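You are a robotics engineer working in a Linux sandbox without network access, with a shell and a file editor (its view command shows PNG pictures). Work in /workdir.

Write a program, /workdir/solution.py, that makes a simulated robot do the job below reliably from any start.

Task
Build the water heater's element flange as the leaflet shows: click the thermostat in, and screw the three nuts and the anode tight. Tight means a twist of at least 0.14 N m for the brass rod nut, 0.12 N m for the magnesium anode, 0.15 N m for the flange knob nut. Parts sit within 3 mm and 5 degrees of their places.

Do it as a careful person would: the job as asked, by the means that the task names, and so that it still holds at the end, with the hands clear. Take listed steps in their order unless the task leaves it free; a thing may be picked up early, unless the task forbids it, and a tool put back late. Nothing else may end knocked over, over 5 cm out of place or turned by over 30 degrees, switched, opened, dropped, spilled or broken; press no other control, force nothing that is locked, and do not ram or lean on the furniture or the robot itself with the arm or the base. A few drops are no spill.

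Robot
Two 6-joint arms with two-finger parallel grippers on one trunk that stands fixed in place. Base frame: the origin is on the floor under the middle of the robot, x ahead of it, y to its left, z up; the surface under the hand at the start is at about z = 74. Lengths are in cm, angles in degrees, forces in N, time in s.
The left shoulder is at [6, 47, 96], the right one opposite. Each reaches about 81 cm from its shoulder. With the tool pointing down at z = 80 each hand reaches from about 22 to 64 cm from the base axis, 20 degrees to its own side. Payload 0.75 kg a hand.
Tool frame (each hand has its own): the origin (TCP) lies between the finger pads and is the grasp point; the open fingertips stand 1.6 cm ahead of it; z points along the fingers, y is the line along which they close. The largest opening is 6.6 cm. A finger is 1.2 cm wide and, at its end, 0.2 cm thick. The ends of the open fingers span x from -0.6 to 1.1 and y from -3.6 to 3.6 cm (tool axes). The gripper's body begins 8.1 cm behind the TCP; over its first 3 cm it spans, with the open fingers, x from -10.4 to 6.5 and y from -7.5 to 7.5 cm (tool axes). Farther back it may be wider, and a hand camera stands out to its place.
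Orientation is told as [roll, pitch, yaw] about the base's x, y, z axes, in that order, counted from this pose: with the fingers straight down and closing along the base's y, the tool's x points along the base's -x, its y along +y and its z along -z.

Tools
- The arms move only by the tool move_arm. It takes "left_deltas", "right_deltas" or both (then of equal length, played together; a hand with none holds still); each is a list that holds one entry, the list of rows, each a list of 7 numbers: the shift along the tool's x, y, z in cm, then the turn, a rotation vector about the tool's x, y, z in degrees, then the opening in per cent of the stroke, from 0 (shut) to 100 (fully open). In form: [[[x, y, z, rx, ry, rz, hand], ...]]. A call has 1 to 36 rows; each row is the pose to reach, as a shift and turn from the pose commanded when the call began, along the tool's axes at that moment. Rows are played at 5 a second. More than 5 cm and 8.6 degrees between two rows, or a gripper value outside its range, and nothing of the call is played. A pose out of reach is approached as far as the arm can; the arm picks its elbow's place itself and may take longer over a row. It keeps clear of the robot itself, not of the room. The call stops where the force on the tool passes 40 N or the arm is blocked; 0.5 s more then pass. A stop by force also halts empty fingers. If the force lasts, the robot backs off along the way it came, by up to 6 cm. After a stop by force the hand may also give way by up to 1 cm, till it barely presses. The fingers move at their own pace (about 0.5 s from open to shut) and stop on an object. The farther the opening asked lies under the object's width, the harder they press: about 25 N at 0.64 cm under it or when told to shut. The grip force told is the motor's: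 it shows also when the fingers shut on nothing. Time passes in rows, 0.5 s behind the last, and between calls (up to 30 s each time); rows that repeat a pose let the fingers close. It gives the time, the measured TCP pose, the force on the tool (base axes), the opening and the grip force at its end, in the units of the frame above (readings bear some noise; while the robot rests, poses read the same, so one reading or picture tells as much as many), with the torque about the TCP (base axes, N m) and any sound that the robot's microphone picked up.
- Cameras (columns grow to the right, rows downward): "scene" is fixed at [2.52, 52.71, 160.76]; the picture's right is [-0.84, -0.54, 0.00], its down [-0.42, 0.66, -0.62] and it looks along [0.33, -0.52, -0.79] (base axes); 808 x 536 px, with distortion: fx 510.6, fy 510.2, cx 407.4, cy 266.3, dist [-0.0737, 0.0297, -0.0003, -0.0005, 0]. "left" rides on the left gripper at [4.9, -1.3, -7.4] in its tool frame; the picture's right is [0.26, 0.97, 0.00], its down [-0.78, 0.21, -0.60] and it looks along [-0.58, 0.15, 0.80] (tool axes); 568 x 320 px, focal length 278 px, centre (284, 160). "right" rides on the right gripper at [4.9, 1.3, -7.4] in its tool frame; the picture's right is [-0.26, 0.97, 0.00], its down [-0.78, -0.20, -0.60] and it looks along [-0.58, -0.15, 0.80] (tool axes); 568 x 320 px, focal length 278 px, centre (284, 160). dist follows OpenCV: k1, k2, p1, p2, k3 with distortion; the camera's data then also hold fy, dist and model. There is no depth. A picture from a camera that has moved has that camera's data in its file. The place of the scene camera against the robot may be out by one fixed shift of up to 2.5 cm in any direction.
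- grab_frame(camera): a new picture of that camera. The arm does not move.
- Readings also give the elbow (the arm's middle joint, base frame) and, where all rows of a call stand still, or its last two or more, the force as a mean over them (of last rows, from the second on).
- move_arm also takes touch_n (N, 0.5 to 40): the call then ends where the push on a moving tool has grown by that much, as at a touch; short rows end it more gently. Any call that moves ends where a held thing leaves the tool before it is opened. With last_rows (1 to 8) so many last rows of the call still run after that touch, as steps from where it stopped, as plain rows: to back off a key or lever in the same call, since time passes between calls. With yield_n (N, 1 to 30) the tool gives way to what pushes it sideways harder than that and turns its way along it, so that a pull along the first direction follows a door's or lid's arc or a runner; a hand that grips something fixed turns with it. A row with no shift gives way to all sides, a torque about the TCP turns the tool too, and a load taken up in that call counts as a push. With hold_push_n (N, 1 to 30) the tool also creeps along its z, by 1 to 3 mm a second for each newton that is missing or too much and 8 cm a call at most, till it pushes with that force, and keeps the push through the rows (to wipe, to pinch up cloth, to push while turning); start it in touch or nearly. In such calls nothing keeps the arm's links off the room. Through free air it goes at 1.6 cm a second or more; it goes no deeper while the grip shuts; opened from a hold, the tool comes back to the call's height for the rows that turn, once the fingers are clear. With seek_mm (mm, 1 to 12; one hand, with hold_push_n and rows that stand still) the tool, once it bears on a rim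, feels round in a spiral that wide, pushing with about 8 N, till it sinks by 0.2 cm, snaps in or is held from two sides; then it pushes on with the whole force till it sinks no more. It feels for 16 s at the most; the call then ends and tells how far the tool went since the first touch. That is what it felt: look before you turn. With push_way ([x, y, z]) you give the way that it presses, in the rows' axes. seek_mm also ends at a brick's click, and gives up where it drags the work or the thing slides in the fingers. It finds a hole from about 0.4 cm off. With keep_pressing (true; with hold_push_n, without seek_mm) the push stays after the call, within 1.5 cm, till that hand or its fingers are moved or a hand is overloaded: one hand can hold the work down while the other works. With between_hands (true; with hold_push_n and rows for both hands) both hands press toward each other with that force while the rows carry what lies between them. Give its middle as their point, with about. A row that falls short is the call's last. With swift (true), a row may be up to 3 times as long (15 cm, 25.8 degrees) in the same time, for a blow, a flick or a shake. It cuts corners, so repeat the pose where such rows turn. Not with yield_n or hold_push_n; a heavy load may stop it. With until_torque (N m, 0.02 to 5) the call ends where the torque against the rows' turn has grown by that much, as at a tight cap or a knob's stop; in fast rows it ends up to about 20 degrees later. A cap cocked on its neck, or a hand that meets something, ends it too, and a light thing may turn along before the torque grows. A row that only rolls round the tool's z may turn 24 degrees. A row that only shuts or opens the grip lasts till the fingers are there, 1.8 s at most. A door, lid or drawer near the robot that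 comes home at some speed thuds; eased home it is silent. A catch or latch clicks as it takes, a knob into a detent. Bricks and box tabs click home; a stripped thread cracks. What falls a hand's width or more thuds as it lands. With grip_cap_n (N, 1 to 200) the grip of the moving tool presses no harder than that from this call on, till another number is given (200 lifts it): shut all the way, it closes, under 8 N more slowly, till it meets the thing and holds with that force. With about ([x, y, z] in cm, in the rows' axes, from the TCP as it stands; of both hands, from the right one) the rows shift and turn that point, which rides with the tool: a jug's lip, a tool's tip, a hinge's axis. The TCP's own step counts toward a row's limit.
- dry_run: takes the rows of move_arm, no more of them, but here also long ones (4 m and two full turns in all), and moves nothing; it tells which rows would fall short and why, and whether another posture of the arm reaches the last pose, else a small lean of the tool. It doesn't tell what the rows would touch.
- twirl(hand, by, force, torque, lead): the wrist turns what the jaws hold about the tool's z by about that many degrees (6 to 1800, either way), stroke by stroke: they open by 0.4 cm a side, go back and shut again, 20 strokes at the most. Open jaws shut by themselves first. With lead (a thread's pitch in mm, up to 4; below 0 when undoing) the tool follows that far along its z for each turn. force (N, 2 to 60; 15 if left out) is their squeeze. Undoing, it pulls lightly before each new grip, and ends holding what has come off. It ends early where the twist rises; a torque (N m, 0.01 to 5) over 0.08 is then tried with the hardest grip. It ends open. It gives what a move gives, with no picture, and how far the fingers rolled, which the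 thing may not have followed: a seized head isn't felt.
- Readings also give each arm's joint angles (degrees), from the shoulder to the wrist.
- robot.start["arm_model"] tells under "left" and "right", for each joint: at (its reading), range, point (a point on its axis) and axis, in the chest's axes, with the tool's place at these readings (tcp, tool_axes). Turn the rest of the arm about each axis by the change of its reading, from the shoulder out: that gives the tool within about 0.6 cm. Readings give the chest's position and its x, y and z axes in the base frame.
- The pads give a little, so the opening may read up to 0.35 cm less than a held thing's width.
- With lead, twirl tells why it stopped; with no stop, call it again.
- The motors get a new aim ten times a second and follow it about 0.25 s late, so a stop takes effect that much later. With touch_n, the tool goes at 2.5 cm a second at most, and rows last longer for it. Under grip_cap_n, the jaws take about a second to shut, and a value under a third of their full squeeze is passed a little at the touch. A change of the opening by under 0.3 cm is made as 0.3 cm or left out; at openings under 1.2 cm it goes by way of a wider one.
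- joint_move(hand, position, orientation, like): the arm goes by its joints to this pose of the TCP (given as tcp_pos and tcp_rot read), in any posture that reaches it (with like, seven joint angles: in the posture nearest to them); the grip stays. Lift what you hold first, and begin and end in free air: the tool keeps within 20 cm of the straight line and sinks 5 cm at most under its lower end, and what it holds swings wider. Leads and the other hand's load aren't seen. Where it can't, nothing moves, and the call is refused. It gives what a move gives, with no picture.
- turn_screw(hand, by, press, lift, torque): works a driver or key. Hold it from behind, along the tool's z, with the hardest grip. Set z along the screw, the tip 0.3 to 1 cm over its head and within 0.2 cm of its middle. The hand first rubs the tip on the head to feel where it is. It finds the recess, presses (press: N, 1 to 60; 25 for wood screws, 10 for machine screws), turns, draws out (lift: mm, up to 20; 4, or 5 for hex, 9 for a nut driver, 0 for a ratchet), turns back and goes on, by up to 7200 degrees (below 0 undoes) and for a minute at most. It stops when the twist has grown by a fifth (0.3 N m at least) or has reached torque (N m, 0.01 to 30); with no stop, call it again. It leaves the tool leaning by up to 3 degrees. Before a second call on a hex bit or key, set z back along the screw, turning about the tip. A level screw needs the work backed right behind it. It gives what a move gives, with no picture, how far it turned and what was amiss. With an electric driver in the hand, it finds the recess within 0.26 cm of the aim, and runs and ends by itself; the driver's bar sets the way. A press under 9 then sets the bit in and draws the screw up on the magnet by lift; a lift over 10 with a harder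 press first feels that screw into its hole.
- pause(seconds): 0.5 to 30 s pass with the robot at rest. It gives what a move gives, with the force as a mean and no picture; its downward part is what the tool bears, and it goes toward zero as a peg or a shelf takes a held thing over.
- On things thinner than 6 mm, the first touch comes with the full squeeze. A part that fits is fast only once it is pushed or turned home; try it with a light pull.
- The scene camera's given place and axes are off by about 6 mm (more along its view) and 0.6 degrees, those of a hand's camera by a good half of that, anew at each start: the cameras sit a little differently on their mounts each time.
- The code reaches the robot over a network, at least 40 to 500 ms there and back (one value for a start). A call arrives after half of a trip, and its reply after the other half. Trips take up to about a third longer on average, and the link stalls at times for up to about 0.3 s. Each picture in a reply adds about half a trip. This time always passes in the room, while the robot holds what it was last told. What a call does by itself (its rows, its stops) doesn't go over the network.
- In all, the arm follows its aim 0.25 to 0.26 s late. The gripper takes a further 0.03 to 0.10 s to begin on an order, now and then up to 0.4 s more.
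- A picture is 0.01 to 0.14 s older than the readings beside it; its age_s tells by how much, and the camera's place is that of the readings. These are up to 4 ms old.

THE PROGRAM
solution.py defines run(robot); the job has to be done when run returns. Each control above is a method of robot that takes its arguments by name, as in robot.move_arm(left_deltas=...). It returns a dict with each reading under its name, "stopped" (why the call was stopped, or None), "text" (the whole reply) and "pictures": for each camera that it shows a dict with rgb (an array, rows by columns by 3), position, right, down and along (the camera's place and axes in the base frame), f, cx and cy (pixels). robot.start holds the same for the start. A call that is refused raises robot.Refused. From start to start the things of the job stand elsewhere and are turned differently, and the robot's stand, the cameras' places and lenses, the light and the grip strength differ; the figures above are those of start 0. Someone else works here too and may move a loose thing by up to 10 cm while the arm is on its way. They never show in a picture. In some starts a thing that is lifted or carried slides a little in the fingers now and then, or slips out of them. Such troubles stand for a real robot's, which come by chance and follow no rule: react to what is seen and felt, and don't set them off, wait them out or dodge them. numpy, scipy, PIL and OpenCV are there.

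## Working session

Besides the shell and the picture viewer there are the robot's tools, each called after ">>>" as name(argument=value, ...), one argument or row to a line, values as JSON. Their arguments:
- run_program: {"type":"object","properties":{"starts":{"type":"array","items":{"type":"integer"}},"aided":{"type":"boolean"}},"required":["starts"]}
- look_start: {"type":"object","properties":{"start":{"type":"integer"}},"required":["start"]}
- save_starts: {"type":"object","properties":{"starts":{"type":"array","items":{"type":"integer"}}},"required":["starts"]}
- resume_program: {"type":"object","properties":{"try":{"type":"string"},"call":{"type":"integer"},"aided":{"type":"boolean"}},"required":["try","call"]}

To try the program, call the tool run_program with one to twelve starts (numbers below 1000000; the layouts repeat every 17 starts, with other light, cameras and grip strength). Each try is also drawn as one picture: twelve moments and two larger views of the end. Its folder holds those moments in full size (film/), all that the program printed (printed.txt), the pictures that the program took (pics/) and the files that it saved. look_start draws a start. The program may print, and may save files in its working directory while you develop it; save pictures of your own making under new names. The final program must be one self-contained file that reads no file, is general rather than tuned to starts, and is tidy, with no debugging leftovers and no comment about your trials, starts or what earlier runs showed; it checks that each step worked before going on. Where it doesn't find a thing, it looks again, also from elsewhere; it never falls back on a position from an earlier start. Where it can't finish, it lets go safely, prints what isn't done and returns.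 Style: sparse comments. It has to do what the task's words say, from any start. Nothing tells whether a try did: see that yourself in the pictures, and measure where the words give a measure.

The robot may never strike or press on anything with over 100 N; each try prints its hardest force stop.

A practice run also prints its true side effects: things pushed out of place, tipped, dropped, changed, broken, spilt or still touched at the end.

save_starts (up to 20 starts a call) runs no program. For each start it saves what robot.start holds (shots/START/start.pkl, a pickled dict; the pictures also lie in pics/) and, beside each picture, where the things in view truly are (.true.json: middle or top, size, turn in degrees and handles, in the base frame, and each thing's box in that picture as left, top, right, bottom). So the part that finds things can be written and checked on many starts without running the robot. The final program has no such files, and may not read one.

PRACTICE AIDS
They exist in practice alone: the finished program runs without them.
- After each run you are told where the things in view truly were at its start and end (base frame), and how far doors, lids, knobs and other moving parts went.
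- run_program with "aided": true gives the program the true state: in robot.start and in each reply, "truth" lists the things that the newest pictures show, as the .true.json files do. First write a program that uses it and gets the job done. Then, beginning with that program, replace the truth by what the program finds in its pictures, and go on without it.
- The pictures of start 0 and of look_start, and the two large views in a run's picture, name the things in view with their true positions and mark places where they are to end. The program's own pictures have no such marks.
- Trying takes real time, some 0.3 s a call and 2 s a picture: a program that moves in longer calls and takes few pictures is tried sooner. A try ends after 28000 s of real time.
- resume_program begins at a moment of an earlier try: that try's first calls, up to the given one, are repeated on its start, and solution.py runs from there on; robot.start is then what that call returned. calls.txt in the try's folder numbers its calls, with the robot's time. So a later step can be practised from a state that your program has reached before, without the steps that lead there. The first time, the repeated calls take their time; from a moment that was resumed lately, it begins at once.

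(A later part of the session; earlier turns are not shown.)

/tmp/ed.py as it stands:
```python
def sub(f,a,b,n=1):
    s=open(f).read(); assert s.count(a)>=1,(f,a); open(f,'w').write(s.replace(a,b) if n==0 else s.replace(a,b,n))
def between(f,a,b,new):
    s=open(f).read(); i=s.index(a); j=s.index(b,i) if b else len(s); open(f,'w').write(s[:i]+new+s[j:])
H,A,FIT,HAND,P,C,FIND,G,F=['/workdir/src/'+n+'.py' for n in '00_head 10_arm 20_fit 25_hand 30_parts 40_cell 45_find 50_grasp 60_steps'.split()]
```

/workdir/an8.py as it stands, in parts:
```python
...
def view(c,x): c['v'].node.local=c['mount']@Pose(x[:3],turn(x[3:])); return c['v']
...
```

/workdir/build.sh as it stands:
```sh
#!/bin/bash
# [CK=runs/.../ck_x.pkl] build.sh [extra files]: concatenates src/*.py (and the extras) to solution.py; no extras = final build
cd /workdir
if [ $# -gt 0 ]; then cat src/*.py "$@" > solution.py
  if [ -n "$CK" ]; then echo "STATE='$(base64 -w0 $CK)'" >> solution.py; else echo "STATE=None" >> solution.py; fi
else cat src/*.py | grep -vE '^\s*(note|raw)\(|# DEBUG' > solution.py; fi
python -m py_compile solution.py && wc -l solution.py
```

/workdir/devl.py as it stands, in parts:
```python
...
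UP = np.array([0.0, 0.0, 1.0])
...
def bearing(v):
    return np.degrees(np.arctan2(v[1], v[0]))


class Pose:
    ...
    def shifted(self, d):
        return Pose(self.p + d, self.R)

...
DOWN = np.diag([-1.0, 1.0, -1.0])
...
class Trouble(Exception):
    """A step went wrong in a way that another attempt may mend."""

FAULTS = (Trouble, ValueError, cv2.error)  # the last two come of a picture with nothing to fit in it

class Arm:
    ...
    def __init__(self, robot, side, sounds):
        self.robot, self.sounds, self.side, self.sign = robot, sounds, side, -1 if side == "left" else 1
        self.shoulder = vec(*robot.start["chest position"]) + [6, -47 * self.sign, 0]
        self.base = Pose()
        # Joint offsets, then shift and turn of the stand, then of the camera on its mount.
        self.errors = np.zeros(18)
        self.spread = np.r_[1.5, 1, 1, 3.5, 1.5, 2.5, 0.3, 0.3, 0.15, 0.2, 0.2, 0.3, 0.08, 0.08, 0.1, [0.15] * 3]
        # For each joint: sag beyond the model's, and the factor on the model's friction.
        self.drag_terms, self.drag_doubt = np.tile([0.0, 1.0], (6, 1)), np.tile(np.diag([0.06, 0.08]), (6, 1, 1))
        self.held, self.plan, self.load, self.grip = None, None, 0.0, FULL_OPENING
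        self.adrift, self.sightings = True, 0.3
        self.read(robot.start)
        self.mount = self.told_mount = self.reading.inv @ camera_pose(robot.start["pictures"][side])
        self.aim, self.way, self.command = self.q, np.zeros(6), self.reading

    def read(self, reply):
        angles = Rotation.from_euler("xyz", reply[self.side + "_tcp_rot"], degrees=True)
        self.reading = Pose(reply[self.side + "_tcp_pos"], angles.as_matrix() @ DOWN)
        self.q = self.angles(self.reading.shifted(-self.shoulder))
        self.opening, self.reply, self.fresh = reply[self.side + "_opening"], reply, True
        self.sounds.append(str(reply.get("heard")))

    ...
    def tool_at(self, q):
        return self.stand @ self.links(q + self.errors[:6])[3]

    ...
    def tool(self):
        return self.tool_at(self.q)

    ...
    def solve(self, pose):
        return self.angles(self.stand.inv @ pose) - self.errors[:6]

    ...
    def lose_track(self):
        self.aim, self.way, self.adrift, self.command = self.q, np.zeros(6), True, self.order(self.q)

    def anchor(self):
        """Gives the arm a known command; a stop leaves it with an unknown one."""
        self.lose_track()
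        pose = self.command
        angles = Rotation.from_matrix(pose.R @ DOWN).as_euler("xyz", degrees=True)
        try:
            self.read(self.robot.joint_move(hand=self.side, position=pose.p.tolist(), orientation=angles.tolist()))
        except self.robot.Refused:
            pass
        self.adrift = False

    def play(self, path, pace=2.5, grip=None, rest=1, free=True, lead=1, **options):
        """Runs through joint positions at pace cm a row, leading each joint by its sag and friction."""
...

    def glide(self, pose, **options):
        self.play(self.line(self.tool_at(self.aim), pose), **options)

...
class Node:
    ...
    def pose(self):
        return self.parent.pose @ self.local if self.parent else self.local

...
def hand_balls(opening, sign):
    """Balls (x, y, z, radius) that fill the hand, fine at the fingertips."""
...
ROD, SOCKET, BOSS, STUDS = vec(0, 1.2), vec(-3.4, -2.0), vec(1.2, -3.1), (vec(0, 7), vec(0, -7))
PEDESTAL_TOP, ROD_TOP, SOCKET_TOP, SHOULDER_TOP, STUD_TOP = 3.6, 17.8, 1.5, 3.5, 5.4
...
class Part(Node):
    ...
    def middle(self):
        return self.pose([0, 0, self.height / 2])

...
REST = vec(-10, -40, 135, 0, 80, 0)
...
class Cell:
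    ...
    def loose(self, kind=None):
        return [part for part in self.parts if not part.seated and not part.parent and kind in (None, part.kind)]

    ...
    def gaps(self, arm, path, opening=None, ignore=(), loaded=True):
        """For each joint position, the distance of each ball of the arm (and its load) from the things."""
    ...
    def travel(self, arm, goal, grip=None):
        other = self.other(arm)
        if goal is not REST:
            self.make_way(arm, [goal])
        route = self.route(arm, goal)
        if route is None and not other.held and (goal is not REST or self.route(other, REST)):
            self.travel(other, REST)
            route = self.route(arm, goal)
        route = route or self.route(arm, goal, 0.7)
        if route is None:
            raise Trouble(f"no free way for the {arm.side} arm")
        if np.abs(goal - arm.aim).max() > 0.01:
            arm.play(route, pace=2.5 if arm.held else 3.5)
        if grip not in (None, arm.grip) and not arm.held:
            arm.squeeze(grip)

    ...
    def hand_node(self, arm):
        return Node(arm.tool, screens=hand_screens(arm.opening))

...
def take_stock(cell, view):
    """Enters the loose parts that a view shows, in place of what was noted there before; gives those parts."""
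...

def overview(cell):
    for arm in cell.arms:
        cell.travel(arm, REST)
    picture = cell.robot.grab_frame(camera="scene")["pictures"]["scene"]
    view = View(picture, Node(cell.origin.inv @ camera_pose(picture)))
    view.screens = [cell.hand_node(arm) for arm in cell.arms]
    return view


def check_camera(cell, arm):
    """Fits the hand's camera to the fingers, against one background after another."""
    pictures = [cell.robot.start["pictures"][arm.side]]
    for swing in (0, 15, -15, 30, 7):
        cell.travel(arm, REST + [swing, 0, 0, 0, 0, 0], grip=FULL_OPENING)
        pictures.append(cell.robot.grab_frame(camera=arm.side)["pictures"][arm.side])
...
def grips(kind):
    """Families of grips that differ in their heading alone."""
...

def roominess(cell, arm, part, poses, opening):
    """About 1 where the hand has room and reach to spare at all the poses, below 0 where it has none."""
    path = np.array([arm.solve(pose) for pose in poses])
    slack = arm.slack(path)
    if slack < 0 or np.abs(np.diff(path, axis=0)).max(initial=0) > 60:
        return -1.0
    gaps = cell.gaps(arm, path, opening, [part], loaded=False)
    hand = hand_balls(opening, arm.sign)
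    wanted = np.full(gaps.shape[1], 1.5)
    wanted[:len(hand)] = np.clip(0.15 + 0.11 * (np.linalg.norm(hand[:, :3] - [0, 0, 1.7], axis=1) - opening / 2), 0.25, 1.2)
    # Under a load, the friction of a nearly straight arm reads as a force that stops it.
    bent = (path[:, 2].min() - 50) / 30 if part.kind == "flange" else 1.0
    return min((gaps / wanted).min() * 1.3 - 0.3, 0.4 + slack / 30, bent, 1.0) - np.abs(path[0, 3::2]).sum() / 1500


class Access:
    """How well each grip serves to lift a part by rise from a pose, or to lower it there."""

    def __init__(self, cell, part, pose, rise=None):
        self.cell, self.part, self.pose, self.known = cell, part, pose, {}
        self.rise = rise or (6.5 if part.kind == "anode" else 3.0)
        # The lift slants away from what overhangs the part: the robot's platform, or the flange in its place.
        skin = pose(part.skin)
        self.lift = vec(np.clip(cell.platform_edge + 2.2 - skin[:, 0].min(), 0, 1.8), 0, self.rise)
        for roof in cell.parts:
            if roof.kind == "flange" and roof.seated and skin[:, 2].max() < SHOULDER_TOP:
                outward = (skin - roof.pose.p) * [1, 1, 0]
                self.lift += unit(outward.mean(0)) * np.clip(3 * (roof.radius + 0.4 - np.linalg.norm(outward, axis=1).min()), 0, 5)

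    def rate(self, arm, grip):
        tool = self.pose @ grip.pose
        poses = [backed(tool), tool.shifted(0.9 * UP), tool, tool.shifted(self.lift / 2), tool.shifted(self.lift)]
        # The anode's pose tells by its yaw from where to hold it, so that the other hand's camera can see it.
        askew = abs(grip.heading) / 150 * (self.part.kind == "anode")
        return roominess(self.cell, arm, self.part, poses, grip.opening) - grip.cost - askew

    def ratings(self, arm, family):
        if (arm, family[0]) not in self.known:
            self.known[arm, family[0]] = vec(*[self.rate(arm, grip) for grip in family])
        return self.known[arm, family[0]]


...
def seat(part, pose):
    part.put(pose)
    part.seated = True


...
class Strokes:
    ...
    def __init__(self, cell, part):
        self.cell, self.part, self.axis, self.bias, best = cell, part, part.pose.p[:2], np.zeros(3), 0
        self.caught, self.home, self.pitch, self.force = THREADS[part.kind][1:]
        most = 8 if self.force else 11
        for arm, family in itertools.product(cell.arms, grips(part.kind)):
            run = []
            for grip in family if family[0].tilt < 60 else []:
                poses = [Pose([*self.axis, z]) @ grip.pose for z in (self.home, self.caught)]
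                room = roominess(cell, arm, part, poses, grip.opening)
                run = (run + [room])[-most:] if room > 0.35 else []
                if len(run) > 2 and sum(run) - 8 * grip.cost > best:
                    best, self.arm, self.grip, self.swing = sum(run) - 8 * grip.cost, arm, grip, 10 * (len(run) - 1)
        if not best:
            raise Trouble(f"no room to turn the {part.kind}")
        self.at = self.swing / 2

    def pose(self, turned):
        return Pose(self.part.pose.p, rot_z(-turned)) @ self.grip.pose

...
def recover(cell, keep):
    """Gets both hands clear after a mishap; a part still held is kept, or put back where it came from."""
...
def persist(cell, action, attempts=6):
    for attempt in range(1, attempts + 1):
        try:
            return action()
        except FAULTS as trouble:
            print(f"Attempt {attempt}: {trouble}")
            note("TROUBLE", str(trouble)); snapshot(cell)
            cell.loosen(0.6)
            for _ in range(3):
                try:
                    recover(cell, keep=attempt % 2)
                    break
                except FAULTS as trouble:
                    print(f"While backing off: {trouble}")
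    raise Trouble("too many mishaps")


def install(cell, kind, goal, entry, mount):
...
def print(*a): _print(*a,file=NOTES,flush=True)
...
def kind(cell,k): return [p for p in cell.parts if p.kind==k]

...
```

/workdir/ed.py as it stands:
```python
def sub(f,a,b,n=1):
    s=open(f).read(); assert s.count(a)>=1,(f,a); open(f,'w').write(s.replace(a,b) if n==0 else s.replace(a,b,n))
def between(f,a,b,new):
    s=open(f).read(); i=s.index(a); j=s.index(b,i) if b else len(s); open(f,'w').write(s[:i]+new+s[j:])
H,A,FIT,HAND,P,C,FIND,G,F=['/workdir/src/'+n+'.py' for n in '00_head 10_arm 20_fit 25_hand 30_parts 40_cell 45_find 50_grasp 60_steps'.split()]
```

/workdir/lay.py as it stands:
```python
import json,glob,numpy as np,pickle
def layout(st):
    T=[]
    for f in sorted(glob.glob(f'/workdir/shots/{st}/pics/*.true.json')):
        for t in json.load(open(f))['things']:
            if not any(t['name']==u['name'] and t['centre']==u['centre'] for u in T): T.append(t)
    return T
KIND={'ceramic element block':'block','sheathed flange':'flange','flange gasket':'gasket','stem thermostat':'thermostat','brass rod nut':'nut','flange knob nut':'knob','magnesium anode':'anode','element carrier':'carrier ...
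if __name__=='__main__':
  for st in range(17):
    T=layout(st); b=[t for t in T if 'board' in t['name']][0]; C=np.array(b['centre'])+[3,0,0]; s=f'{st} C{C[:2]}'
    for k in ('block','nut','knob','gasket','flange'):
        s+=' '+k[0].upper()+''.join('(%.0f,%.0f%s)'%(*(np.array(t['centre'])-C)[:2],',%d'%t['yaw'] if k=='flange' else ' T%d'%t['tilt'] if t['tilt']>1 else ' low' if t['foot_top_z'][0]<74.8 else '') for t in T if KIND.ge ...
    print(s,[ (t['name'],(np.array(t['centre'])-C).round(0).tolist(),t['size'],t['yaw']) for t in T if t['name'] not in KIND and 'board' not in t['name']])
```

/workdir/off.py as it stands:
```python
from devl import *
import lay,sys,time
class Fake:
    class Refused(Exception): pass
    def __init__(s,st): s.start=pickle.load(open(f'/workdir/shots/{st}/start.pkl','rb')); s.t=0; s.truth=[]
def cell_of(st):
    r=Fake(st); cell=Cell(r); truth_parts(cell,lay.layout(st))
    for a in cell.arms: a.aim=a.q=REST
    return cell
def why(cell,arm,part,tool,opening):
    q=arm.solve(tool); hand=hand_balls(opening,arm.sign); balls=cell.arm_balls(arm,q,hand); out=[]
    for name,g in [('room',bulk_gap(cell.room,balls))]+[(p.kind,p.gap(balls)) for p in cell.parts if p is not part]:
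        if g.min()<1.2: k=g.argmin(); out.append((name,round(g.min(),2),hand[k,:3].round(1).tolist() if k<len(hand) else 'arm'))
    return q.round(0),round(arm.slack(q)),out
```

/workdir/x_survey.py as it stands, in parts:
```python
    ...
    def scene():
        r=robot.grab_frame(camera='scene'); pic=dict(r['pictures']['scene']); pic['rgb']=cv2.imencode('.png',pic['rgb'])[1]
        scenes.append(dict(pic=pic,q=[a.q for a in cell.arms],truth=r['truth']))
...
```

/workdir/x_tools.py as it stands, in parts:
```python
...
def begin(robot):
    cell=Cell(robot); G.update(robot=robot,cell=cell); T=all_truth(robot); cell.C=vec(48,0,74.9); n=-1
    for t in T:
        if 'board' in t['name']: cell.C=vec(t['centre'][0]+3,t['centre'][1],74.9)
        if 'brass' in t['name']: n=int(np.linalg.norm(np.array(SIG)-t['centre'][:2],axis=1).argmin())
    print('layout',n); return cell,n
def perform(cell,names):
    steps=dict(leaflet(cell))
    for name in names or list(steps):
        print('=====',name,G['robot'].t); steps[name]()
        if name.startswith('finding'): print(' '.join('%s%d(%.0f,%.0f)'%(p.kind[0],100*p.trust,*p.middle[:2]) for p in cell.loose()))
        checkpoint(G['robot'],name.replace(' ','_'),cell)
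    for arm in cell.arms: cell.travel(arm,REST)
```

```bash
cd /workdir && cat > tmp/q1.py <<'EOF'
import sys; sys.path.insert(0,'/workdir')
from off import *
R=Rotation.from_euler("xyz",[-16,-53.9,25.5],degrees=True).as_matrix()@DOWN
print('heading',bearing(R[:,2]),'tilt',np.degrees(np.arccos(-R[2,2])),'yaxis',R[:,1])
cell=cell_of(15)
t=kind(cell,'thermostat')[0]; seat(t,Pose([*SOCKET,1.0]))
b=min(cell.loose('block'),key=lambda p:np.linalg.norm(p.middle-[12.4,-4,1.3])); print(b.pose.p)
goal=Pose([*ROD,PEDESTAL_TOP]); arm=cell.arms[1]
end=Access(cell,b,goal,ROD_TOP+3.2-PEDESTAL_TOP); start=Access(cell,b,b.pose)
for fam in grips('block')[:14]:
    out=[]
    for g in fam:
        if -10<=g.heading<=50:
            path=[arm.solve(goal.shifted(z*UP)@g.pose) for z in np.linspace(0,15,25)]
            out.append('h%d %.2f/%.2f (%.2f %.2f)'%(g.heading,start.rate(arm,g),end.rate(arm,g),*[cell.gaps(arm,path,o,[b],loaded=False).min() for o in (g.opening,g.width)]))
    print(fam[0].tilt,' | '.join(out))
EOF
python tmp/q1.py
```

```text
heading 5.960870058542708 tilt 55.502387889479586 yaxis [-0.21  0.96 -0.16]
[12.4 -4.  -0. ]
42 h-10 -1.00/-1.00 (-0.58 -1.19) | h0 -1.00/-1.00 (-0.04 -0.68) | h10 -1.00/-0.18 (0.17 -0.29) | h20 -1.00/-0.24 (0.12 0.12) | h30 -1.00/-0.82 (-0.36 -0.36) | h40 -1.00/-0.75 (-0.33 -0.33) | h50 -1.00/-0.82 (-0.41 -0.41)
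35 h-10 -1.03/-1.03 (-0.10 -0.81) | h0 -1.03/-1.03 (-0.17 -0.89) | h10 -1.03/-1.03 (-0.55 -0.55) | h20 -1.03/-0.97 (-0.48 -0.48) | h30 -1.03/-1.46 (-0.86 -0.86) | h40 -1.03/-1.28 (-0.74 -0.74) | h50 -1.03/-1.39 (-0.84 -0.84)
48 h-10 -1.06/-1.06 (-0.58 -1.22) | h0 -1.06/-1.75 (-0.03 -0.74) | h10 -1.06/0.41 (0.63 -0.09) | h20 -1.06/0.16 (0.53 0.47) | h30 -1.06/-0.29 (0.14 0.14) | h40 -1.06/-0.28 (0.13 0.13) | h50 -1.06/-1.06 (0.07 0.07)
53 h-10 -1.09/-1.09 (-0.60 -1.01) | h0 -1.09/-2.10 (-0.05 -0.78) | h10 -1.09/0.62 (0.66 -0.08) | h20 -1.09/0.75 (0.86 0.53) | h30 -1.09/0.46 (0.81 0.53) | h40 -1.09/0.23 (0.77 0.53) | h50 -1.09/-1.09 (0.74 0.53)
26 h-10 -1.12/-1.12 (0.10 -0.08) | h0 -1.12/-1.12 (-0.24 -0.59) | h10 -1.12/-1.12 (-0.42 -0.42) | h20 -1.12/-1.12 (-0.43 -0.43) | h30 -1.12/-1.12 (-0.95 -0.95) | h40 -1.12/-1.12 (-0.81 -0.81) | h50 -1.12/-1.12 (-0.95 -0.95)
15 h-10 -1.15/-1.15 (0.02 -0.09) | h0 -1.15/-1.15 (0.02 0.02) | h10 -1.15/-1.15 (-0.24 -0.24) | h20 -1.15/-1.15 (-0.37 -0.37) | h30 -1.15/-1.15 (-0.39 -0.39) | h40 -1.15/-1.15 (-0.44 -0.44) | h50 -1.15/-1.15 (-0.40 -0.40)
5 h-10 -1.18/-1.18 (-0.86 -0.86) | h0 -1.18/-1.18 (-0.10 -0.10) | h10 -1.18/-1.18 (0.15 0.15) | h20 -1.18/-1.18 (-0.22 -0.22) | h30 -1.18/-1.18 (-0.79 -0.79) | h40 -1.18/-1.18 (-0.87 -0.87) | h50 -1.18/-1.18 (-0.57 -0.57)
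42 h-10 -1.06/-1.06 (-0.58 -1.19) | h0 -1.06/-1.06 (-0.04 -0.68) | h10 -1.06/0.03 (0.39 -0.29) | h20 -1.06/-0.15 (0.23 0.23) | h30 -1.06/-0.67 (-0.20 -0.20) | h40 -1.06/-0.62 (-0.17 -0.17) | h50 -1.06/-0.67 (-0.24 -0.24)
35 h-10 -1.09/-1.09 (-0.08 -0.79) | h0 -1.09/-1.09 (-0.17 -0.89) | h10 -1.09/-1.09 (-0.04 -0.30) | h20 -1.09/-0.43 (0.01 0.01) | h30 -1.09/-0.70 (-0.21 -0.21) | h40 -1.09/-0.60 (-0.15 -0.15) | h50 -1.09/-0.65 (-0.21 -0.21)
48 h-10 -1.12/-1.12 (-0.58 -1.22) | h0 -1.12/-1.81 (-0.03 -0.74) | h10 -1.12/0.39 (0.63 -0.09) | h20 -1.12/0.41 (0.79 0.47) | h30 -1.12/0.04 (0.46 0.46) | h40 -1.12/0.05 (0.46 0.46) | h50 -1.12/-1.12 (0.41 0.41)
53 h-10 -1.15/-1.15 (-0.60 -1.01) | h0 -1.15/-2.16 (-0.05 -0.78) | h10 -1.15/0.59 (0.66 -0.08) | h20 -1.15/0.72 (1.24 0.62) | h30 -1.15/0.49 (0.89 0.89) | h40 -1.15/0.17 (0.85 0.85) | h50 -1.15/-1.15 (0.81 0.81)
26 h-10 -1.18/-1.18 (0.21 -0.08) | h0 -1.18/-1.18 (0.13 -0.58) | h10 -1.18/-1.18 (-0.05 -0.28) | h20 -1.18/-1.18 (-0.06 -0.06) | h30 -1.18/-1.18 (-0.39 -0.39) | h40 -1.18/-1.18 (-0.31 -0.31) | h50 -1.18/-1.18 (-0.38 -0.38)
15 h-10 -1.21/-1.21 (0.13 -0.09) | h0 -1.21/-1.21 (0.25 0.25) | h10 -1.21/-1.21 (0.08 0.08) | h20 -1.21/-1.21 (-0.21 -0.21) | h30 -1.21/-1.21 (-0.36 -0.36) | h40 -1.21/-1.21 (-0.41 -0.41) | h50 -1.21/-1.21 (-0.37 -0.37)
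5 h-10 -1.24/-1.24 (-0.84 -0.84) | h0 -1.24/-1.24 (-0.09 -0.09) | h10 -1.24/-1.24 (0.26 0.26) | h20 -1.24/-1.24 (0.16 0.16) | h30 -1.24/-1.24 (-0.22 -0.22) | h40 -1.24/-1.24 (-0.26 -0.26) | h50 -1.24/-1.24 (-0.09 -0.09)
```

```bash
cd /workdir && (python t19.py 5 0 1 2 3 4 5 6 7 8 > tmp/old1.txt & python t19.py 5 9 10 11 12 13 14 15 16 > tmp/old2.txt; wait) ; python - <<'EOF'
from ed import *
between(G,'def roominess(','class Access:','''def roominess(cell, arm, part, poses, grip):
    """About 1 where the hand, open and shut, has room and reach to spare at all the poses, below 0 where it has none."""
    path = np.array([arm.solve(pose) for pose in poses])
    slack = arm.slack(path)
    if slack < 0 or np.abs(np.diff(path, axis=0)).max(initial=0) > 60:
        return -1.0
    # Under a load, the friction of a nearly straight arm reads as a force that stops it.
    room = min(0.4 + slack / 30, (path[:, 2].min() - 50) / 30 if part.kind == "flange" else 1.0, 1.0)
    for opening in (grip.opening, grip.width):
        if room > 0:
            gaps, hand = cell.gaps(arm, path, opening, [part], loaded=False), hand_balls(opening, arm.sign)
            from_tips = np.linalg.norm(hand[:, :3] - [0, 0, 1.7], axis=1) - opening / 2
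            wanted = np.r_[np.clip(0.15 + 0.11 * from_tips, 0.25, 1.2), np.full(gaps.shape[1] - len(hand), 1.5)]
            room = min(room, (gaps / wanted).min() * 1.3 - 0.3)
    return room - np.abs(path[0, 3::2]).sum() / 1500


''')
sub(G,'''        return roominess(self.cell, arm, self.part, poses, grip.opening) - grip.cost - askew
''','''        bumps = sum(np.linalg.norm(step[:2]) < 1.5 and np.linalg.norm(step[3:]) < 8 for step in map(tool.step_to, arm.bumps))
        return (roominess(self.cell, arm, self.part, poses, grip) - grip.cost - askew) * 0.75 ** bumps
''')
sub(F,'room = roominess(cell, arm, part, poses, grip.opening)','room = roominess(cell, arm, part, poses, grip)')
sub(A,'''FAULTS = (''','''class Bump(Trouble):
    """A move was stopped by the force on the tool."""


FAULTS = (''')
sub(A,'''        self.adrift, self.sightings = True, 0.3
''','''        self.adrift, self.sightings = True, 0.3
        self.bumps = []  # the poses that the tool was kept from
''')
sub(A,'''                self.lose_track()
                raise Trouble(f"the {self.side} arm stopped: {reply['stopped'] or 'out of reach'}")
''','''                why = reply["stopped"] or "out of reach"
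                bumped = "passed its limit" in why or "blocked" in why
                self.bumps += [self.tool_at(self.aim)] * bumped
                self.lose_track()
                raise (Bump if bumped else Trouble)(f"the {self.side} arm stopped: {why}")
''')
sub(C,'''        if np.abs(goal - arm.aim).max() > 0.01:
            arm.play(route, pace=2.5 if arm.held else 3.5)
''','''        if np.abs(goal - arm.aim).max() > 0.01:
            arm.venture(route)
''')
sub(A,'''    def glide(self, pose, **options):''','''    def venture(self, route):
        """Runs a route through free air, and back the way it came if something stands in it."""
        corners = np.array([self.aim, *route])
        try:
            self.play(route, pace=2.5 if self.held else 3.5)
        except Bump:
            away = np.linalg.norm(corners - self.q, axis=1)
            passed = (away[:-1] + away[1:] - np.linalg.norm(np.diff(corners, axis=0), axis=1)).argmin()
            self.play(corners[passed::-1], free=False)
            raise

    def glide(self, pose, **options):''')
sub(FIND,'''def overview(cell):
    for arm in cell.arms:
        cell.travel(arm, REST)
    picture =''','''def scene(cell):
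    picture =''')
sub(FIND,'''    view.screens = [cell.hand_node(arm) for arm in cell.arms]
    return view
''','''    view.screens = [cell.hand_node(arm) for arm in cell.arms]
    return view


def overview(cell):
    for arm in cell.arms:
        cell.travel(arm, REST)
    return scene(cell)
''')
sub(F,'''                    recover(cell, keep=attempt % 2)
                    break
                except FAULTS as trouble:
                    print(f"While backing off: {trouble}")
''','''                    recover(cell, keep=attempt % 2)
                    if isinstance(trouble, Bump):
                        take_stock(cell, scene(cell))
                    break
                except FAULTS as further:
                    print(f"While backing off: {further}")
''')
EOF
grep -rhoE "stopped in row [0-9]+ \([a-z]+ hand\): [^;(]*" runs/*/printed.txt runs/*/notes.txt 2>/dev/null | sed -E 's/[0-9.]+/N/g' | sort | uniq -c | sort -rn | head; grep -rhoE "arm stopped: [^;(]*" runs/*/printed.txt | sed -E 's/[0-9.]+/N/g' | sort | uniq -c | sort -rn | head; cat x_tools.py x_full.py
```

```text
     45 stopped in row N (left hand): the torque grew by the amount asked
     34 stopped in row N (right hand): the force on the tool passed its limit at N N 
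     18 stopped in row N (right hand): the held thing left the tool
     15 stopped in row N (left hand): the held thing left the tool
     14 stopped in row N (right hand): the torque grew by the amount asked
      7 stopped in row N (left hand): it sank and bears again, or is held from two sides
      3 stopped in row N (right hand): the arm was blocked
      2 stopped in row N (left hand): the force on the tool passed its limit at N N 
     24 arm stopped: stopped in row N 
      5 arm stopped: {reply['stopped']}")


import pickle,time
np.set_printoptions(precision=2,suppress=True,linewidth=220)
KIND={'ceramic element block':'block','sheathed flange':'flange','flange gasket':'gasket','stem thermostat':'thermostat','brass rod nut':'nut','flange knob nut':'knob','magnesium anode':'anode','element carrier':'carrier'}
LIMIT=3200
class Spy:
    # records truth and pictures
    def __init__(s,robot): s.r=robot; s.start=robot.start; s.Refused=robot.Refused; s.truth=robot.start.get('truth',[]); s.n=0; s.t=0; s.last=None; s.log=[]
    def __getattr__(s,k):
        f=getattr(s.r,k)
        def g(**kw):
            if s.t>LIMIT: raise TimeoutError('sim limit')
            r=f(**kw); s.n+=1; s.last=r; s.t=r.get('t',s.t)
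            s.log.append((s.n,k,kw,{a:b for a,b in r.items() if a not in ('pictures',)}))
            if r.get('heard'): print('%4d #%d HEARD'%(s.t,s.n),r['heard'])
            if k=='grab_frame': s.pic=r['pictures'][kw['camera']]; s.truth=r.get('truth',[])
            return r
        return g
def all_truth(robot):
    T=[]
    for t in robot.start['truth']+robot.grab_frame(camera='scene')['truth']:
        if not any(t['name']==u['name'] and np.linalg.norm(np.array(t['centre'])-u['centre'])<1 for u in T): T.append(t)
    return T
def truth_parts(cell,T):
    b=[t for t in T if 'board' in t['name']][0]; C=vec(b['centre'][0]+3,b['centre'][1],74.9); cell.C=C; cell.set_origin(Pose(C))
    for t in T:
        k=KIND.get(t['name'])
        if k and k!='carrier':
            p=Part(k,Pose()); p.put(Pose(vec(*t['centre'])-C-[0,0,p.height/2],rot_z(t['yaw']+90))); cell.parts.append(p)
            if k in ('thermostat','anode'): cell.parts.append(Part('tray' if k=='thermostat' else 'cup',Pose(p.pose.p*[1,1,0])))
def pack(view,robot,**k):
    pic=dict(robot.pic); pic['rgb']=cv2.imencode('.png',pic['rgb'])[1]
    return dict(side=view.arm.side,q=view.q,opening=view.opening,pic=pic,cam=(view.node.pose.p,view.node.pose.R),truth=robot.truth,other=(view.screens[1].pose.p,view.screens[1].pose.R),eye=(view.arm.eye.p,view.arm.eye.R),**k)
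RAW=[]
def raw(cell,view,kind,found):
    RAW.append(pack(view,G['robot'],kind=kind,t=G['robot'].t,parts=[(p.kind,p.pose.p,p.pose.R,p.seated) for p in cell.parts],found=[(p.pose.p,p.pose.R,p.trust) for p in found]))
    pickle.dump(RAW,open('raw.pkl','wb'))
    if found: cell.fit(found[0],[view],[0.01]*6,(2,))
    note('inspect',kind,view.arm.side,*[x for p in found for x in (p.trust,p,p.pose.p)])
def snapshot(cell):
    r=G['robot']; im=r.grab_frame(camera='scene')['pictures']['scene']['rgb']; cv2.imwrite('o%03d_trouble.jpg'%len(SHOTS),im[:,:,::-1]); SHOTS.append('trouble')
def tr(robot,cell,part):
    c=[t for t in robot.truth if KIND.get(t['name'])==part.kind]
    for t in robot.truth:
        if 'carrier' in t['name']: cell.C=vec(*t['centre'][:2],74.9)
    if not c: return 'unseen'
    for t in robot.truth:
        if 'carrier' in t['name']: cell.Cyaw=t['yaw']+90
    O=Pose(cell.C,rot_z(getattr(cell,'Cyaw',0))).inv
    t=min(c,key=lambda t:np.linalg.norm(O(t['centre'])-part.middle))
    return 'err %s yaw %.1f/%s lean %.1f/%s'%(part.middle-O(t['centre']),part.pose.yaw,t['yaw']+90,part.pose.lean,t['tilt'])
SHOTS=[]
def keep(cell,tag):
    for e in refine.found:
        im=cv2.resize(e.view.rgb[:,:,::-1],None,fx=2,fy=2,interpolation=cv2.INTER_CUBIC)
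        for u,o,s in zip(e.pixels,e.offset,e.strength):
            q=(u+0.5)*2-0.5; cv2.circle(im,(int(q[0]*16),int(q[1]*16)),14,(0,255,0) if abs(o)<1.1 and s>0.3 else (255,0,255),-1,cv2.LINE_AA,4)
        im=np.ascontiguousarray(im[::-1,::-1]); cv2.putText(im,tag,(260,24),0,0.8,(0,255,255),2); cv2.imwrite('o%03d_%s.jpg'%(len(SHOTS),tag),im); SHOTS.append(tag)
def state(arm): return '%s F%s M%s'%(arm.opening,arm.reply[arm.side+'_ft_force'],arm.reply[arm.side+'_moment'])

import io,base64,traceback
def checkpoint(robot,name,*objs):
    class P(pickle.Pickler):
        def persistent_id(s,o):
            if o is robot: return 'robot'
            if isinstance(o,type) and o.__module__==__name__: return o.__name__
            if isinstance(o,dict) and 'pictures' in o and 'text' in o: return 'reply'
    for o in objs:
        for a in getattr(o,'arms',[]): a.plan=None
    with open('ck_%s.pkl'%name,'wb') as f: P(f).dump((robot.n,objs))
    print('CHECKPOINT',name,'call',robot.n)
def restore(robot):
    class U(pickle.Unpickler):
        def persistent_load(s,k): return robot if k=='robot' else robot.start if k=='reply' else globals()[k]
    robot.n,objs=U(io.BytesIO(base64.b64decode(STATE))).load()
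    G.update(robot=robot,cell=objs[0])
    for p in objs[0].parts:
        f=Part(p.kind,Pose()); p.solids,p.screens,p.bulk,p.height,p.radius,p.skin=f.solids,f.screens,f.bulk,f.height,f.radius,f.skin
    return objs
real_run=run
_print=print
def print(*a): _print(*a,file=NOTES,flush=True)
NOTES=open('notes.txt','w') if __name__!='devl' else None
def run(robot):
    robot=Spy(robot)
    try: main(robot)
    except Exception: print(traceback.format_exc()[-1500:]); _print('CRASH')
    _print('sim',robot.t,'calls',robot.n)
    pickle.dump(robot.log,open('log.pkl','wb'))
def said(arm): return ' | '.join(l for l in arm.reply['text'].split('\n') if l.strip() and 'joints allow' not in l and not l.startswith(('left_','right_','chest','t:')))[:400]
def kind(cell,k): return [p for p in cell.parts if p.kind==k]

def truth_of(robot,cell,part):
    c=[t for t in robot.truth if KIND.get(t['name'])==part.kind]
    if not c: return 'unseen'
    t=min(c,key=lambda t:np.linalg.norm(vec(*t['centre'])-cell.C-part.middle))
    return 'T %s yaw %s tilt %s'%(vec(*t['centre'])-cell.C-[0,0,part.height/2],t['yaw'],t['tilt'])

G={}
def note(tag,*a):
    robot,cell=G['robot'],G['cell']; out=[]
    for v in a:
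        if isinstance(v,Part):
            out.append(tr(robot,cell,v)); keep(cell,tag)
        elif isinstance(v,tuple): out.append('(%s)'%' '.join('%.2f'%x for x in v))
        elif isinstance(v,float): out.append('%.2f'%v)
        else: out.append(str(v))
    print('%4d #%d/%d %s'%(robot.t,robot.n,len(SHOTS),tag),*out)

SIG=[[45.9, 28.6], [61.0, 3.4], [55.0, 35.7], [40.2, 6.9], [60.4, 15.9], [35.4, 44.7], [39.1, 31.6], [59.5, 24.1], [36.6, 4.3], [51.8, 36.8], [49.8, 22.2], [31.0, 24.5], [32.6, 35.5], [38.4, 39.8], [29.8, 5.2], [39.7, 0.1], [40.8, 14.4]]
def layout_no(cell):
    p=(kind(cell,'nut')[0].middle+cell.C)[:2]; return int(np.linalg.norm(np.array(SIG)-p,axis=1).argmin())

SIG=[[45.9, 28.6], [61.0, 3.4], [55.0, 35.7], [40.2, 6.9], [60.4, 15.9], [35.4, 44.7], [39.1, 31.6], [59.5, 24.1], [36.6, 4.3], [51.8, 36.8], [49.8, 22.2], [31.0, 24.5], [32.6, 35.5], [38.4, 39.8], [29.8, 5.2], [39.7, 0.1], [40.8, 14.4]]
def begin(robot):
    cell=Cell(robot); G.update(robot=robot,cell=cell); T=all_truth(robot); cell.C=vec(48,0,74.9); n=-1
    for t in T:
        if 'board' in t['name']: cell.C=vec(t['centre'][0]+3,t['centre'][1],74.9)
        if 'brass' in t['name']: n=int(np.linalg.norm(np.array(SIG)-t['centre'][:2],axis=1).argmin())
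    print('layout',n); return cell,n
def perform(cell,names):
    steps=dict(leaflet(cell))
    for name in names or list(steps):
        print('=====',name,G['robot'].t); steps[name]()
        if name.startswith('finding'): print(' '.join('%s%d(%.0f,%.0f)'%(p.kind[0],100*p.trust,*p.middle[:2]) for p in cell.loose()))
        checkpoint(G['robot'],name.replace(' ','_'),cell)
    for arm in cell.arms: cell.travel(arm,REST)

def main(robot):
    cell,n=begin(robot); perform(cell,[])
```

```bash
cd /workdir && python - <<'EOF'
from ed import *
sub(A,'''        """Runs a route through free air, and back the way it came if something stands in it."""
        corners = np.array([self.aim, *route])
        try:
            self.play(route, pace=2.5 if self.held else 3.5)
''','''        """Runs the empty hand along a route, and back the way it came if something stands in it."""
        corners = np.array([self.aim, *route])
        try:
            self.play(route, pace=3.5)
''')
sub(C,'''            arm.venture(route)
''','''            arm.play(route) if arm.held else arm.venture(route)
''')
sub(C,'''        if np.abs(goal - arm.aim).max() > 0.01:
            arm.play(route) if arm.held else arm.venture(route)
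''','''        if np.abs(goal - arm.aim).max() > 0.01:
            (arm.play if arm.held else arm.venture)(route)
''')
sub(FIND,'''    view.screens = [cell.hand_node(arm) for arm in cell.arms]
''','''    view.screens = [cell.hand_node(arm) for arm in cell.arms] + [arm.held for arm in cell.arms if arm.held]
''')
EOF
./build.sh x_tools.py x_full.py && cp solution.py devl.py && cp tmp/final_v2.py solution.py && (python t19.py 5 0 1 2 3 4 5 6 7 8 > tmp/new1.txt & python t19.py 5 9 10 11 12 13 14 15 16 > tmp/new2.txt; wait); python - <<'EOF'
import re
old=open('/workdir/tmp/old1.txt').read().splitlines()+open('/workdir/tmp/old2.txt').read().splitlines()
new=open('/workdir/tmp/new1.txt').read().splitlines()+open('/workdir/tmp/new2.txt').read().splitlines()
def short(l):
    l=re.sub(r'<h(-?\d+) t(\d+) [-\d.]+ ([-\d.]+) LOW>',r'<\1,\2,\3>',l); l=re.sub(r'<h[^>]*>|\[[^\]]*\]','',l); return re.sub(' +',' ',l)
for a,b in zip(old,new): print(short(a)); print(short(b))
EOF
```

```text
2258 solution.py
0 tL0.86 tR0.91 bL0.89 bR0.90 bL0.89 bL0.77 bL0.89 nL0.89 /r100,70 fR0.53 gR0.85 <79,48,0.26> kL0.75 /l-70,70 kR0.88 /r130,70 aR0.89 /l0,100 0.0 768s cpu 24s
0 tL0.86 tR0.91 bL0.89 bR0.90 bL0.89 bL0.77 bL0.89 nL0.89 /r100,70 fR0.53 gR0.85 <79,48,0.26> kL0.75 /l-70,70 kR0.88 /r130,70 aR0.89 /l0,100 0.0 768s cpu 27s
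1 tL0.89 tL0.88 bL0.90 bR0.89 bL0.89 bL0.90 bL0.89 nL0.43 /l-10,70 fR0.66 gR0.83 <70,48,0.26> kL0.88 /l-60,70 kR0.85 /r110,70 aR0.87 /r100,100 0.0 787s cpu 24s
1 tL0.87 tL0.88 bL0.90 bR0.89 bL0.89 bL0.90 bL0.89 nL0.43 /l-10,70 fR0.65 gR0.83 <70,48,0.26> kL0.88 /l-60,70 kR0.85 /r110,70 aR0.87 /r100,100 0.0 786s cpu 27s
2 tL0.47 bL0.88 bL0.89 bL0.88 bL0.77 bL0.85 nL0.89 /r90,70 fR0.71 fR0.79 gR0.85 <80,48,0.26> kL0.89 /l-70,70 kR0.84 /r130,70 aR0.89 /l0,100 0.0 758s cpu 32s
2 tL0.47 bL0.88 bL0.89 bL0.88 bL0.77 bL0.85 nL0.89 /r90,70 fR0.71 fR0.79 gR0.85 <80,48,0.26> kL0.89 /l-70,70 kR0.84 /r130,70 aR0.89 /l0,100 0.0 758s cpu 40s
3 tL0.88 tL0.64 bL0.89 bL0.89 bL0.90 bL0.82 bL0.88 nL0.90 /l0,70 fR0.43 gR0.49 <70,53,0.28> kL0.77 /l-30,70 aR0.96 aL0.96 kR0.87 aR0.96 kR0.90 /r100,70 aR0.78 /r90,90 0.0 882s cpu 29s
3 tL0.86 tL0.64 bL0.89 bL0.89 bL0.90 bL0.82 bL0.88 nL0.90 /l0,70 fR0.43 gR0.49 <70,53,0.28> kL0.77 /l-30,70 aR0.96 aL0.96 kR0.58 aR0.96 kR0.90 /r100,70 aR0.78 /r90,90 0.0 882s cpu 33s
4 tL0.88 tR0.82 bL0.78 bL0.86 bL0.89 bL0.88 bL0.89 nL0.90 /r80,70 fR0.64 fR0.70 gR0.73 <70,48,0.26> kL0.90 /l-30,70 kR0.89 /r100,70 aR0.82 /r90,100 0.0 778s cpu 29s
4 tL0.87 tR0.82 bL0.78 bL0.86 bL0.89 bL0.88 bL0.89 nL0.90 /r80,70 fR0.64 fR0.70 gR0.73 <70,48,0.26> kL0.90 /l-30,70 kR0.89 /r100,70 aR0.82 /r90,100 0.0 778s cpu 35s
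5 tL0.44 bL0.62 bL0.89 bL0.88 bL0.89 bL0.89 nL0.86 /l-10,70 fR0.63 gR0.85 <70,48,0.26> kL0.89 /l-60,70 kR0.89 /r110,70 aR0.88 /r100,100 0.0 743s cpu 24s
5 tL0.44 bL0.62 bL0.89 bL0.88 bL0.89 bL0.89 nL0.86 /l-10,70 fR0.63 gR0.85 <70,48,0.26> kL0.89 /l-60,70 kR0.89 /r110,70 aR0.88 /r100,100 0.0 743s cpu 27s
6 tL0.48 bL0.89 bL0.88 bL0.89 bL0.88 bL0.76 nL0.88 /r90,70 fR0.52 gR0.85 <80,48,0.26> kL0.89 /l-70,70 kR0.79 /r130,70 aR0.89 /l0,100 0.0 758s cpu 27s
6 tL0.48 bL0.89 bL0.88 bL0.89 bL0.88 bL0.76 nL0.88 /r90,70 fR0.52 gR0.85 <80,48,0.26> kL0.89 /l-70,70 kR0.79 /r130,70 aR0.89 /l0,100 0.0 748s cpu 28s
7 tL0.45 bL0.89 bR0.89 bL0.89 bL0.89 bL0.88 nL0.90 /l-10,70 fR0.66 gR0.85 <70,48,0.26> kR0.83 kL0.89 /l-60,70 kR0.85 /r110,70 aR0.88 /r100,100 0.0 792s cpu 24s
7 tL0.45 bL0.89 bR0.89 bL0.89 bL0.89 bL0.88 nL0.90 /l-10,70 fR0.65 gR0.85 <70,48,0.26> kR0.83 kL0.89 /l-60,70 kR0.85 /r110,70 aR0.88 /r100,100 0.0 792s cpu 27s
8 tL0.52 bL0.89 bL0.92 bL0.89 bL0.88 bL0.85 nR0.90 /l-10,70 fR0.67 gR0.85 <69,48,0.26> kL0.89 /l-40,70 kR0.54 kR0.61 /r120,70 aR0.85 /r100,100 0.0 783s cpu 27s
8 tL0.52 bL0.89 bL0.92 bL0.89 bL0.88 bL0.85 nR0.90 /l-10,70 fR0.66 gR0.85 <69,48,0.26> kL0.89 /l-40,70 kR0.54 kR0.61 /r120,70 aR0.85 /r100,100 0.0 783s cpu 30s
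9 tL0.86 tR0.91 bL0.88 bL0.82 bL0.88 bL0.89 bL0.88 nL0.89 /r100,70 fR0.70 fR0.79 gR0.81 <70,42,0.25> kR0.38 kL0.88 /l-70,70 kR0.88 /r130,70 aR0.89 /l0,100 0.0 830s cpu 37s
9 tL0.85 tR0.91 bL0.88 bL0.82 bL0.88 bL0.89 bL0.88 nL0.89 /r100,70 fR0.70 fR0.79 gR0.81 <70,42,0.25> kR0.38 kL0.88 /l-70,70 kR0.88 /r130,70 aR0.89 /l0,100 0.0 830s cpu 45s
10 tL0.89 tL0.88 bL0.90 bR0.42 bL0.89 bL0.83 bL0.85 nL0.89 /l-10,70 fR0.69 fR0.73 gR0.84 <70,48,0.26> kL0.89 /l-60,70 kR0.88 /r110,70 aR0.87 /r100,100 0.0 820s cpu 32s
10 tL0.87 tL0.88 bL0.90 bR0.42 bL0.89 bL0.83 bL0.85 nL0.89 /l-10,70 fR0.69 fR0.73 gR0.84 <70,48,0.26> kL0.89 /l-60,70 kR0.88 /r110,70 aR0.87 /r100,100 0.0 820s cpu 39s
11 tL0.44 bL0.74 bL0.90 bL0.89 bL0.89 bL0.88 nL0.60 /l-10,70 fR0.72 fR0.46 gR0.49 <70,53,0.28> kL0.91 /l-30,70 kR0.89 /r90,70 aR0.78 /r90,90 0.0 749s cpu 27s
11 tL0.44 bL0.74 bL0.90 bL0.89 bL0.89 bL0.88 nL0.60 /l-10,70 fR0.72 fR0.46 gR0.49 <70,53,0.28> kL0.91 /l-30,70 kR0.89 /r90,70 aR0.78 /r90,90 0.0 749s cpu 32s
12 tL0.46 bL0.89 bL0.89 bL0.89 bL0.90 bL0.89 nL0.86 /r90,70 fR0.66 gR0.85 <70,48,0.26> kR0.89 kL0.90 /l-50,70 kR0.88 /r110,70 aR0.87 /r100,100 0.0 795s cpu 25s
12 tL0.46 bL0.89 bL0.89 bL0.89 bL0.90 bL0.89 nL0.86 /r90,70 fR0.65 gR0.85 <70,48,0.26> kR0.89 kL0.90 /l-50,70 kR0.88 /r110,70 aR0.87 /r100,100 0.0 795s cpu 31s
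13 tL0.87 tL0.80 bL0.88 bL0.89 bR0.89 bL0.88 bL0.85 nL0.88 /r90,70 fR0.71 fR0.68 gR0.85 <80,48,0.26> kL0.89 /l-70,70 kR0.89 /r130,70 aR0.89 /l0,100 0.0 809s cpu 43s
13 tL0.86 tL0.80 bL0.88 bL0.89 bR0.89 bL0.88 bL0.85 nL0.88 /r90,70 fR0.71 fR0.68 gR0.85 <80,48,0.26> kL0.89 /l-70,70 kR0.89 /r130,70 aR0.89 /l0,100 0.0 809s cpu 51s
14 tL0.44 bL0.89 bL0.89 bL0.88 bL0.79 bL0.89 nR0.90 /l-10,70 fR0.73 fR0.70 gR0.85 <69,48,0.26> kL0.90 /l-60,70 kR0.65 kR0.83 /r110,70 aR0.88 /r100,100 0.0 827s cpu 36s
14 tL0.44 bL0.89 bL0.89 bL0.88 bL0.79 bL0.89 nR0.90 /l-10,70 fR0.73 fR0.70 gR0.85 <69,48,0.26> kL0.90 /l-60,70 kR0.65 kR0.83 /r110,70 aR0.88 /r100,100 0.0 827s cpu 41s
15 tL0.88 tL0.84 bR0.51 bL0.89 bL0.89 bL0.91 bL0.89 bL0.89 nL0.90 /l-10,70 fR0.66 gR0.84 <70,48,0.26> kL0.89 /l-50,70 kR0.88 /r110,70 aR0.87 /r100,100 0.0 848s cpu 29s
15 tL0.86 tL0.84 bR0.51 bL0.89 bL0.89 bL0.91 bL0.89 bL0.89 nL0.90 /l-10,70 fR0.65 gR0.84 <70,48,0.26> kL0.89 /l-50,70 kR0.88 /r110,70 aR0.87 /r100,100 0.0 848s cpu 32s
16 tL0.53 bL0.74 bL0.89 bL0.89 bL0.90 bL0.89 nL0.89 /l-10,70 fR0.70 fR0.82 gR0.81 <80,48,0.26> kL0.71 /l-40,70 kR0.85 /r120,70 aR0.88 /r90,100 0.0 762s cpu 26s
16 tL0.53 bL0.74 bL0.89 bL0.89 bL0.90 bL0.89 nL0.89 /l-10,70 fR0.70 fR0.82 gR0.81 <80,48,0.26> kL0.71 /l-40,70 kR0.85 /r120,70 aR0.88 /r90,100 0.0 762s cpu 33s
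```

```bash
cd /workdir && cat > x_part.py <<'EOF'

def main(robot):
    cell,n=begin(robot); perform(cell,['finding the carrier','thermostat']+['block 1']*(n==15)); print(' '.join('%s%d(%.0f,%.0f)'%(p.kind[0],100*p.trust,*p.middle[:2]) for p in cell.loose()))
EOF
./build.sh x_tools.py x_part.py
```

```text
2258 solution.py
```

>>> run_program(
  starts=[144,134],
  aided=true,
)

```text
start 144: the program ran to its end; ended at 128 s after 71 calls; force stops 0; side effects: none; picture: runs/040_start144/film.png
truly, at the start (base frame, cm): ceramic element block middle [43.8, 37.4, 76.2], turned 131.0 degrees; ceramic element block middle [32.3, -9.9, 76.2], turned 155.0 degrees; ceramic element block middle [29.3, 33.6, 76.2], turned 128.0 degrees; ceramic element block middle [38.2, 11.0, 76.2], turned -81.0 degrees; ceramic element block middle [51.2, 31.6, 76.2], turned 21.0 degrees; sheathed flange middle [50.5, -24.0, 82.7], turned -90.0 degrees; flange gasket middle [33.0, -37.8, 75.5], turned 43.0 degrees; stem thermostat middle [39.5, 31.5, 81.1], turned -90.0 degrees; brass rod nut middle [36.6, 4.3, 75.6], turned -93.0 degrees; flange knob nut middle [46.9, 14.4, 76.1], turned -114.0 degrees; flange knob nut middle [67.0, -27.0, 75.2], turned -97.0 degrees; magnesium anode middle [55.5, -38.5, 84.2], turned -90.0 degrees; heater flange work board middle [45.5, -2.5, 76.7], turned -90.0 degrees; element carrier middle [48.5, -2.5, 83.8], turned -90.0 degrees
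truly, at the end (base frame, cm): ceramic element block middle [43.8, 37.4, 76.2], turned 131.0 degrees; ceramic element block middle [32.3, -9.9, 76.2], turned 155.0 degrees; ceramic element block middle [29.3, 33.6, 76.2], turned 128.0 degrees; ceramic element block middle [38.2, 11.0, 76.2], turned -81.0 degrees; ceramic element block middle [51.2, 31.6, 76.2], turned 21.0 degrees; sheathed flange middle [50.5, -24.0, 82.7], turned -90.0 degrees; flange gasket middle [33.0, -37.8, 75.5], turned 43.0 degrees; stem thermostat middle [45.1, -4.5, 82.2], turned -90.0 degrees; brass rod nut middle [36.6, 4.3, 75.6], turned -93.0 degrees; flange knob nut middle [46.9, 14.4, 76.1], turned -114.0 degrees; flange knob nut middle [67.0, -27.0, 75.2], turned -97.0 degrees; magnesium anode middle [55.5, -38.5, 84.2], turned -90.0 degrees
sim 128.1 calls 71

start 134: the program ran to its end; ended at 262 s after 149 calls; force stops 0; side effects: none; picture: runs/040_start134/film.png
truly, at the start (base frame, cm): ceramic element block middle [31.7, 13.2, 76.2], turned -147.0 degrees; ceramic element block middle [60.9, -1.5, 76.2], turned 123.0 degrees; ceramic element block middle [54.9, 36.9, 76.2], turned 138.0 degrees; ceramic element block middle [61.9, 20.5, 76.2], turned 81.0 degrees; ceramic element block middle [49.3, 26.9, 76.2], turned 82.0 degrees; sheathed flange middle [50.5, -19.0, 82.7], turned -90.0 degrees; flange gasket middle [37.9, -38.0, 75.5], turned 148.0 degrees; stem thermostat middle [39.5, 36.5, 81.1], turned -90.0 degrees; brass rod nut middle [39.7, 0.1, 75.6], turned -4.0 degrees; flange knob nut middle [32.3, 1.1, 76.1], turned -95.0 degrees; flange knob nut middle [28.0, -23.8, 76.1], turned 157.0 degrees; magnesium anode middle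 [55.5, -33.5, 84.2], turned -90.0 degrees; heater flange work board middle [45.5, 2.5, 76.7], turned -90.0 degrees; element carrier middle [48.5, 2.5, 83.8], turned -90.0 degrees
truly, at the end (base frame, cm): ceramic element block middle [31.7, 13.2, 76.2], turned -147.0 degrees; ceramic element block middle [48.5, 3.7, 79.8], turned 135.0 degrees; ceramic element block middle [54.9, 36.9, 76.2], turned 138.0 degrees; ceramic element block middle [61.9, 20.5, 76.2], turned 81.0 degrees; ceramic element block middle [49.3, 26.9, 76.2], turned 82.0 degrees; sheathed flange middle [50.5, -19.0, 82.7], turned -90.0 degrees; flange gasket middle [37.9, -38.0, 75.5], turned 148.0 degrees; stem thermostat middle [45.1, 0.5, 82.2], turned -91.0 degrees; brass rod nut middle [39.7, 0.1, 75.6], turned -4.0 degrees; flange knob nut middle [32.3, 1.1, 76.1], turned -95.0 degrees; flange knob nut middle [28.0, -23.8, 76.1], turned 157.0 degrees; magnesium anode middle [55.5, -33.5, 84.2], turned -90.0 degrees
sim 261.9 calls 149
```

```bash
cd /workdir && ls runs/037_start144/film | head -6; grep -E "plan|TROUBLE|Attempt" runs/040_start134/notes.txt runs/040_start144/notes.txt; python - <<'EOF'
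import cv2,glob,os,numpy as np
d='runs/037_start144'
fs=[f for f in sorted(glob.glob(d+'/pics/*.png')) if int(os.path.basename(f)[:3])<=62 and ('right' in f or 'scene' in f)]
fs+=sorted(glob.glob(d+'/film/*.png'))[1:4]
ims=[]
for f in fs[:16]:
    im=cv2.imread(f)
    if 'right' in f: im=np.ascontiguousarray(im[::-1,::-1])
    im=cv2.resize(im,(426,260),interpolation=cv2.INTER_AREA); cv2.putText(im,os.path.basename(f)[:-4],(150,16),0,0.55,(0,255,255),2); ims.append(im)
while len(ims)%4: ims.append(0*ims[0])
cv2.imwrite('tmp/a.png',np.vstack([np.hstack(ims[i:i+4]) for i in range(0,len(ims),4)])); print(len(fs))
EOF
```

```text
00_0s.png
01_52s.png
02_93s.png
03_148s.png
04_237s.png
05_371s.png
runs/040_start134/notes.txt:  71 #40/2 plan thermostat 0.88 left -90 36 -90.00 [-10.36  16.     0.  ]
runs/040_start134/notes.txt: 100 #58/7 plan thermostat 0.88 left 0 36 0.00 [-3.4 -2.   1. ]
runs/040_start134/notes.txt: 155 #92/19 plan block 0.49 right 50 42 5.00 [-11.7   4.    0. ]
runs/040_start134/notes.txt: 200 #114/24 plan block 0.89 left -130 42 -85.00 [0.  1.2 3.6]
runs/040_start144/notes.txt:  72 #40/2 plan thermostat 0.49 left 0 36 0.00 [-3.4 -2.   1. ]
14
```

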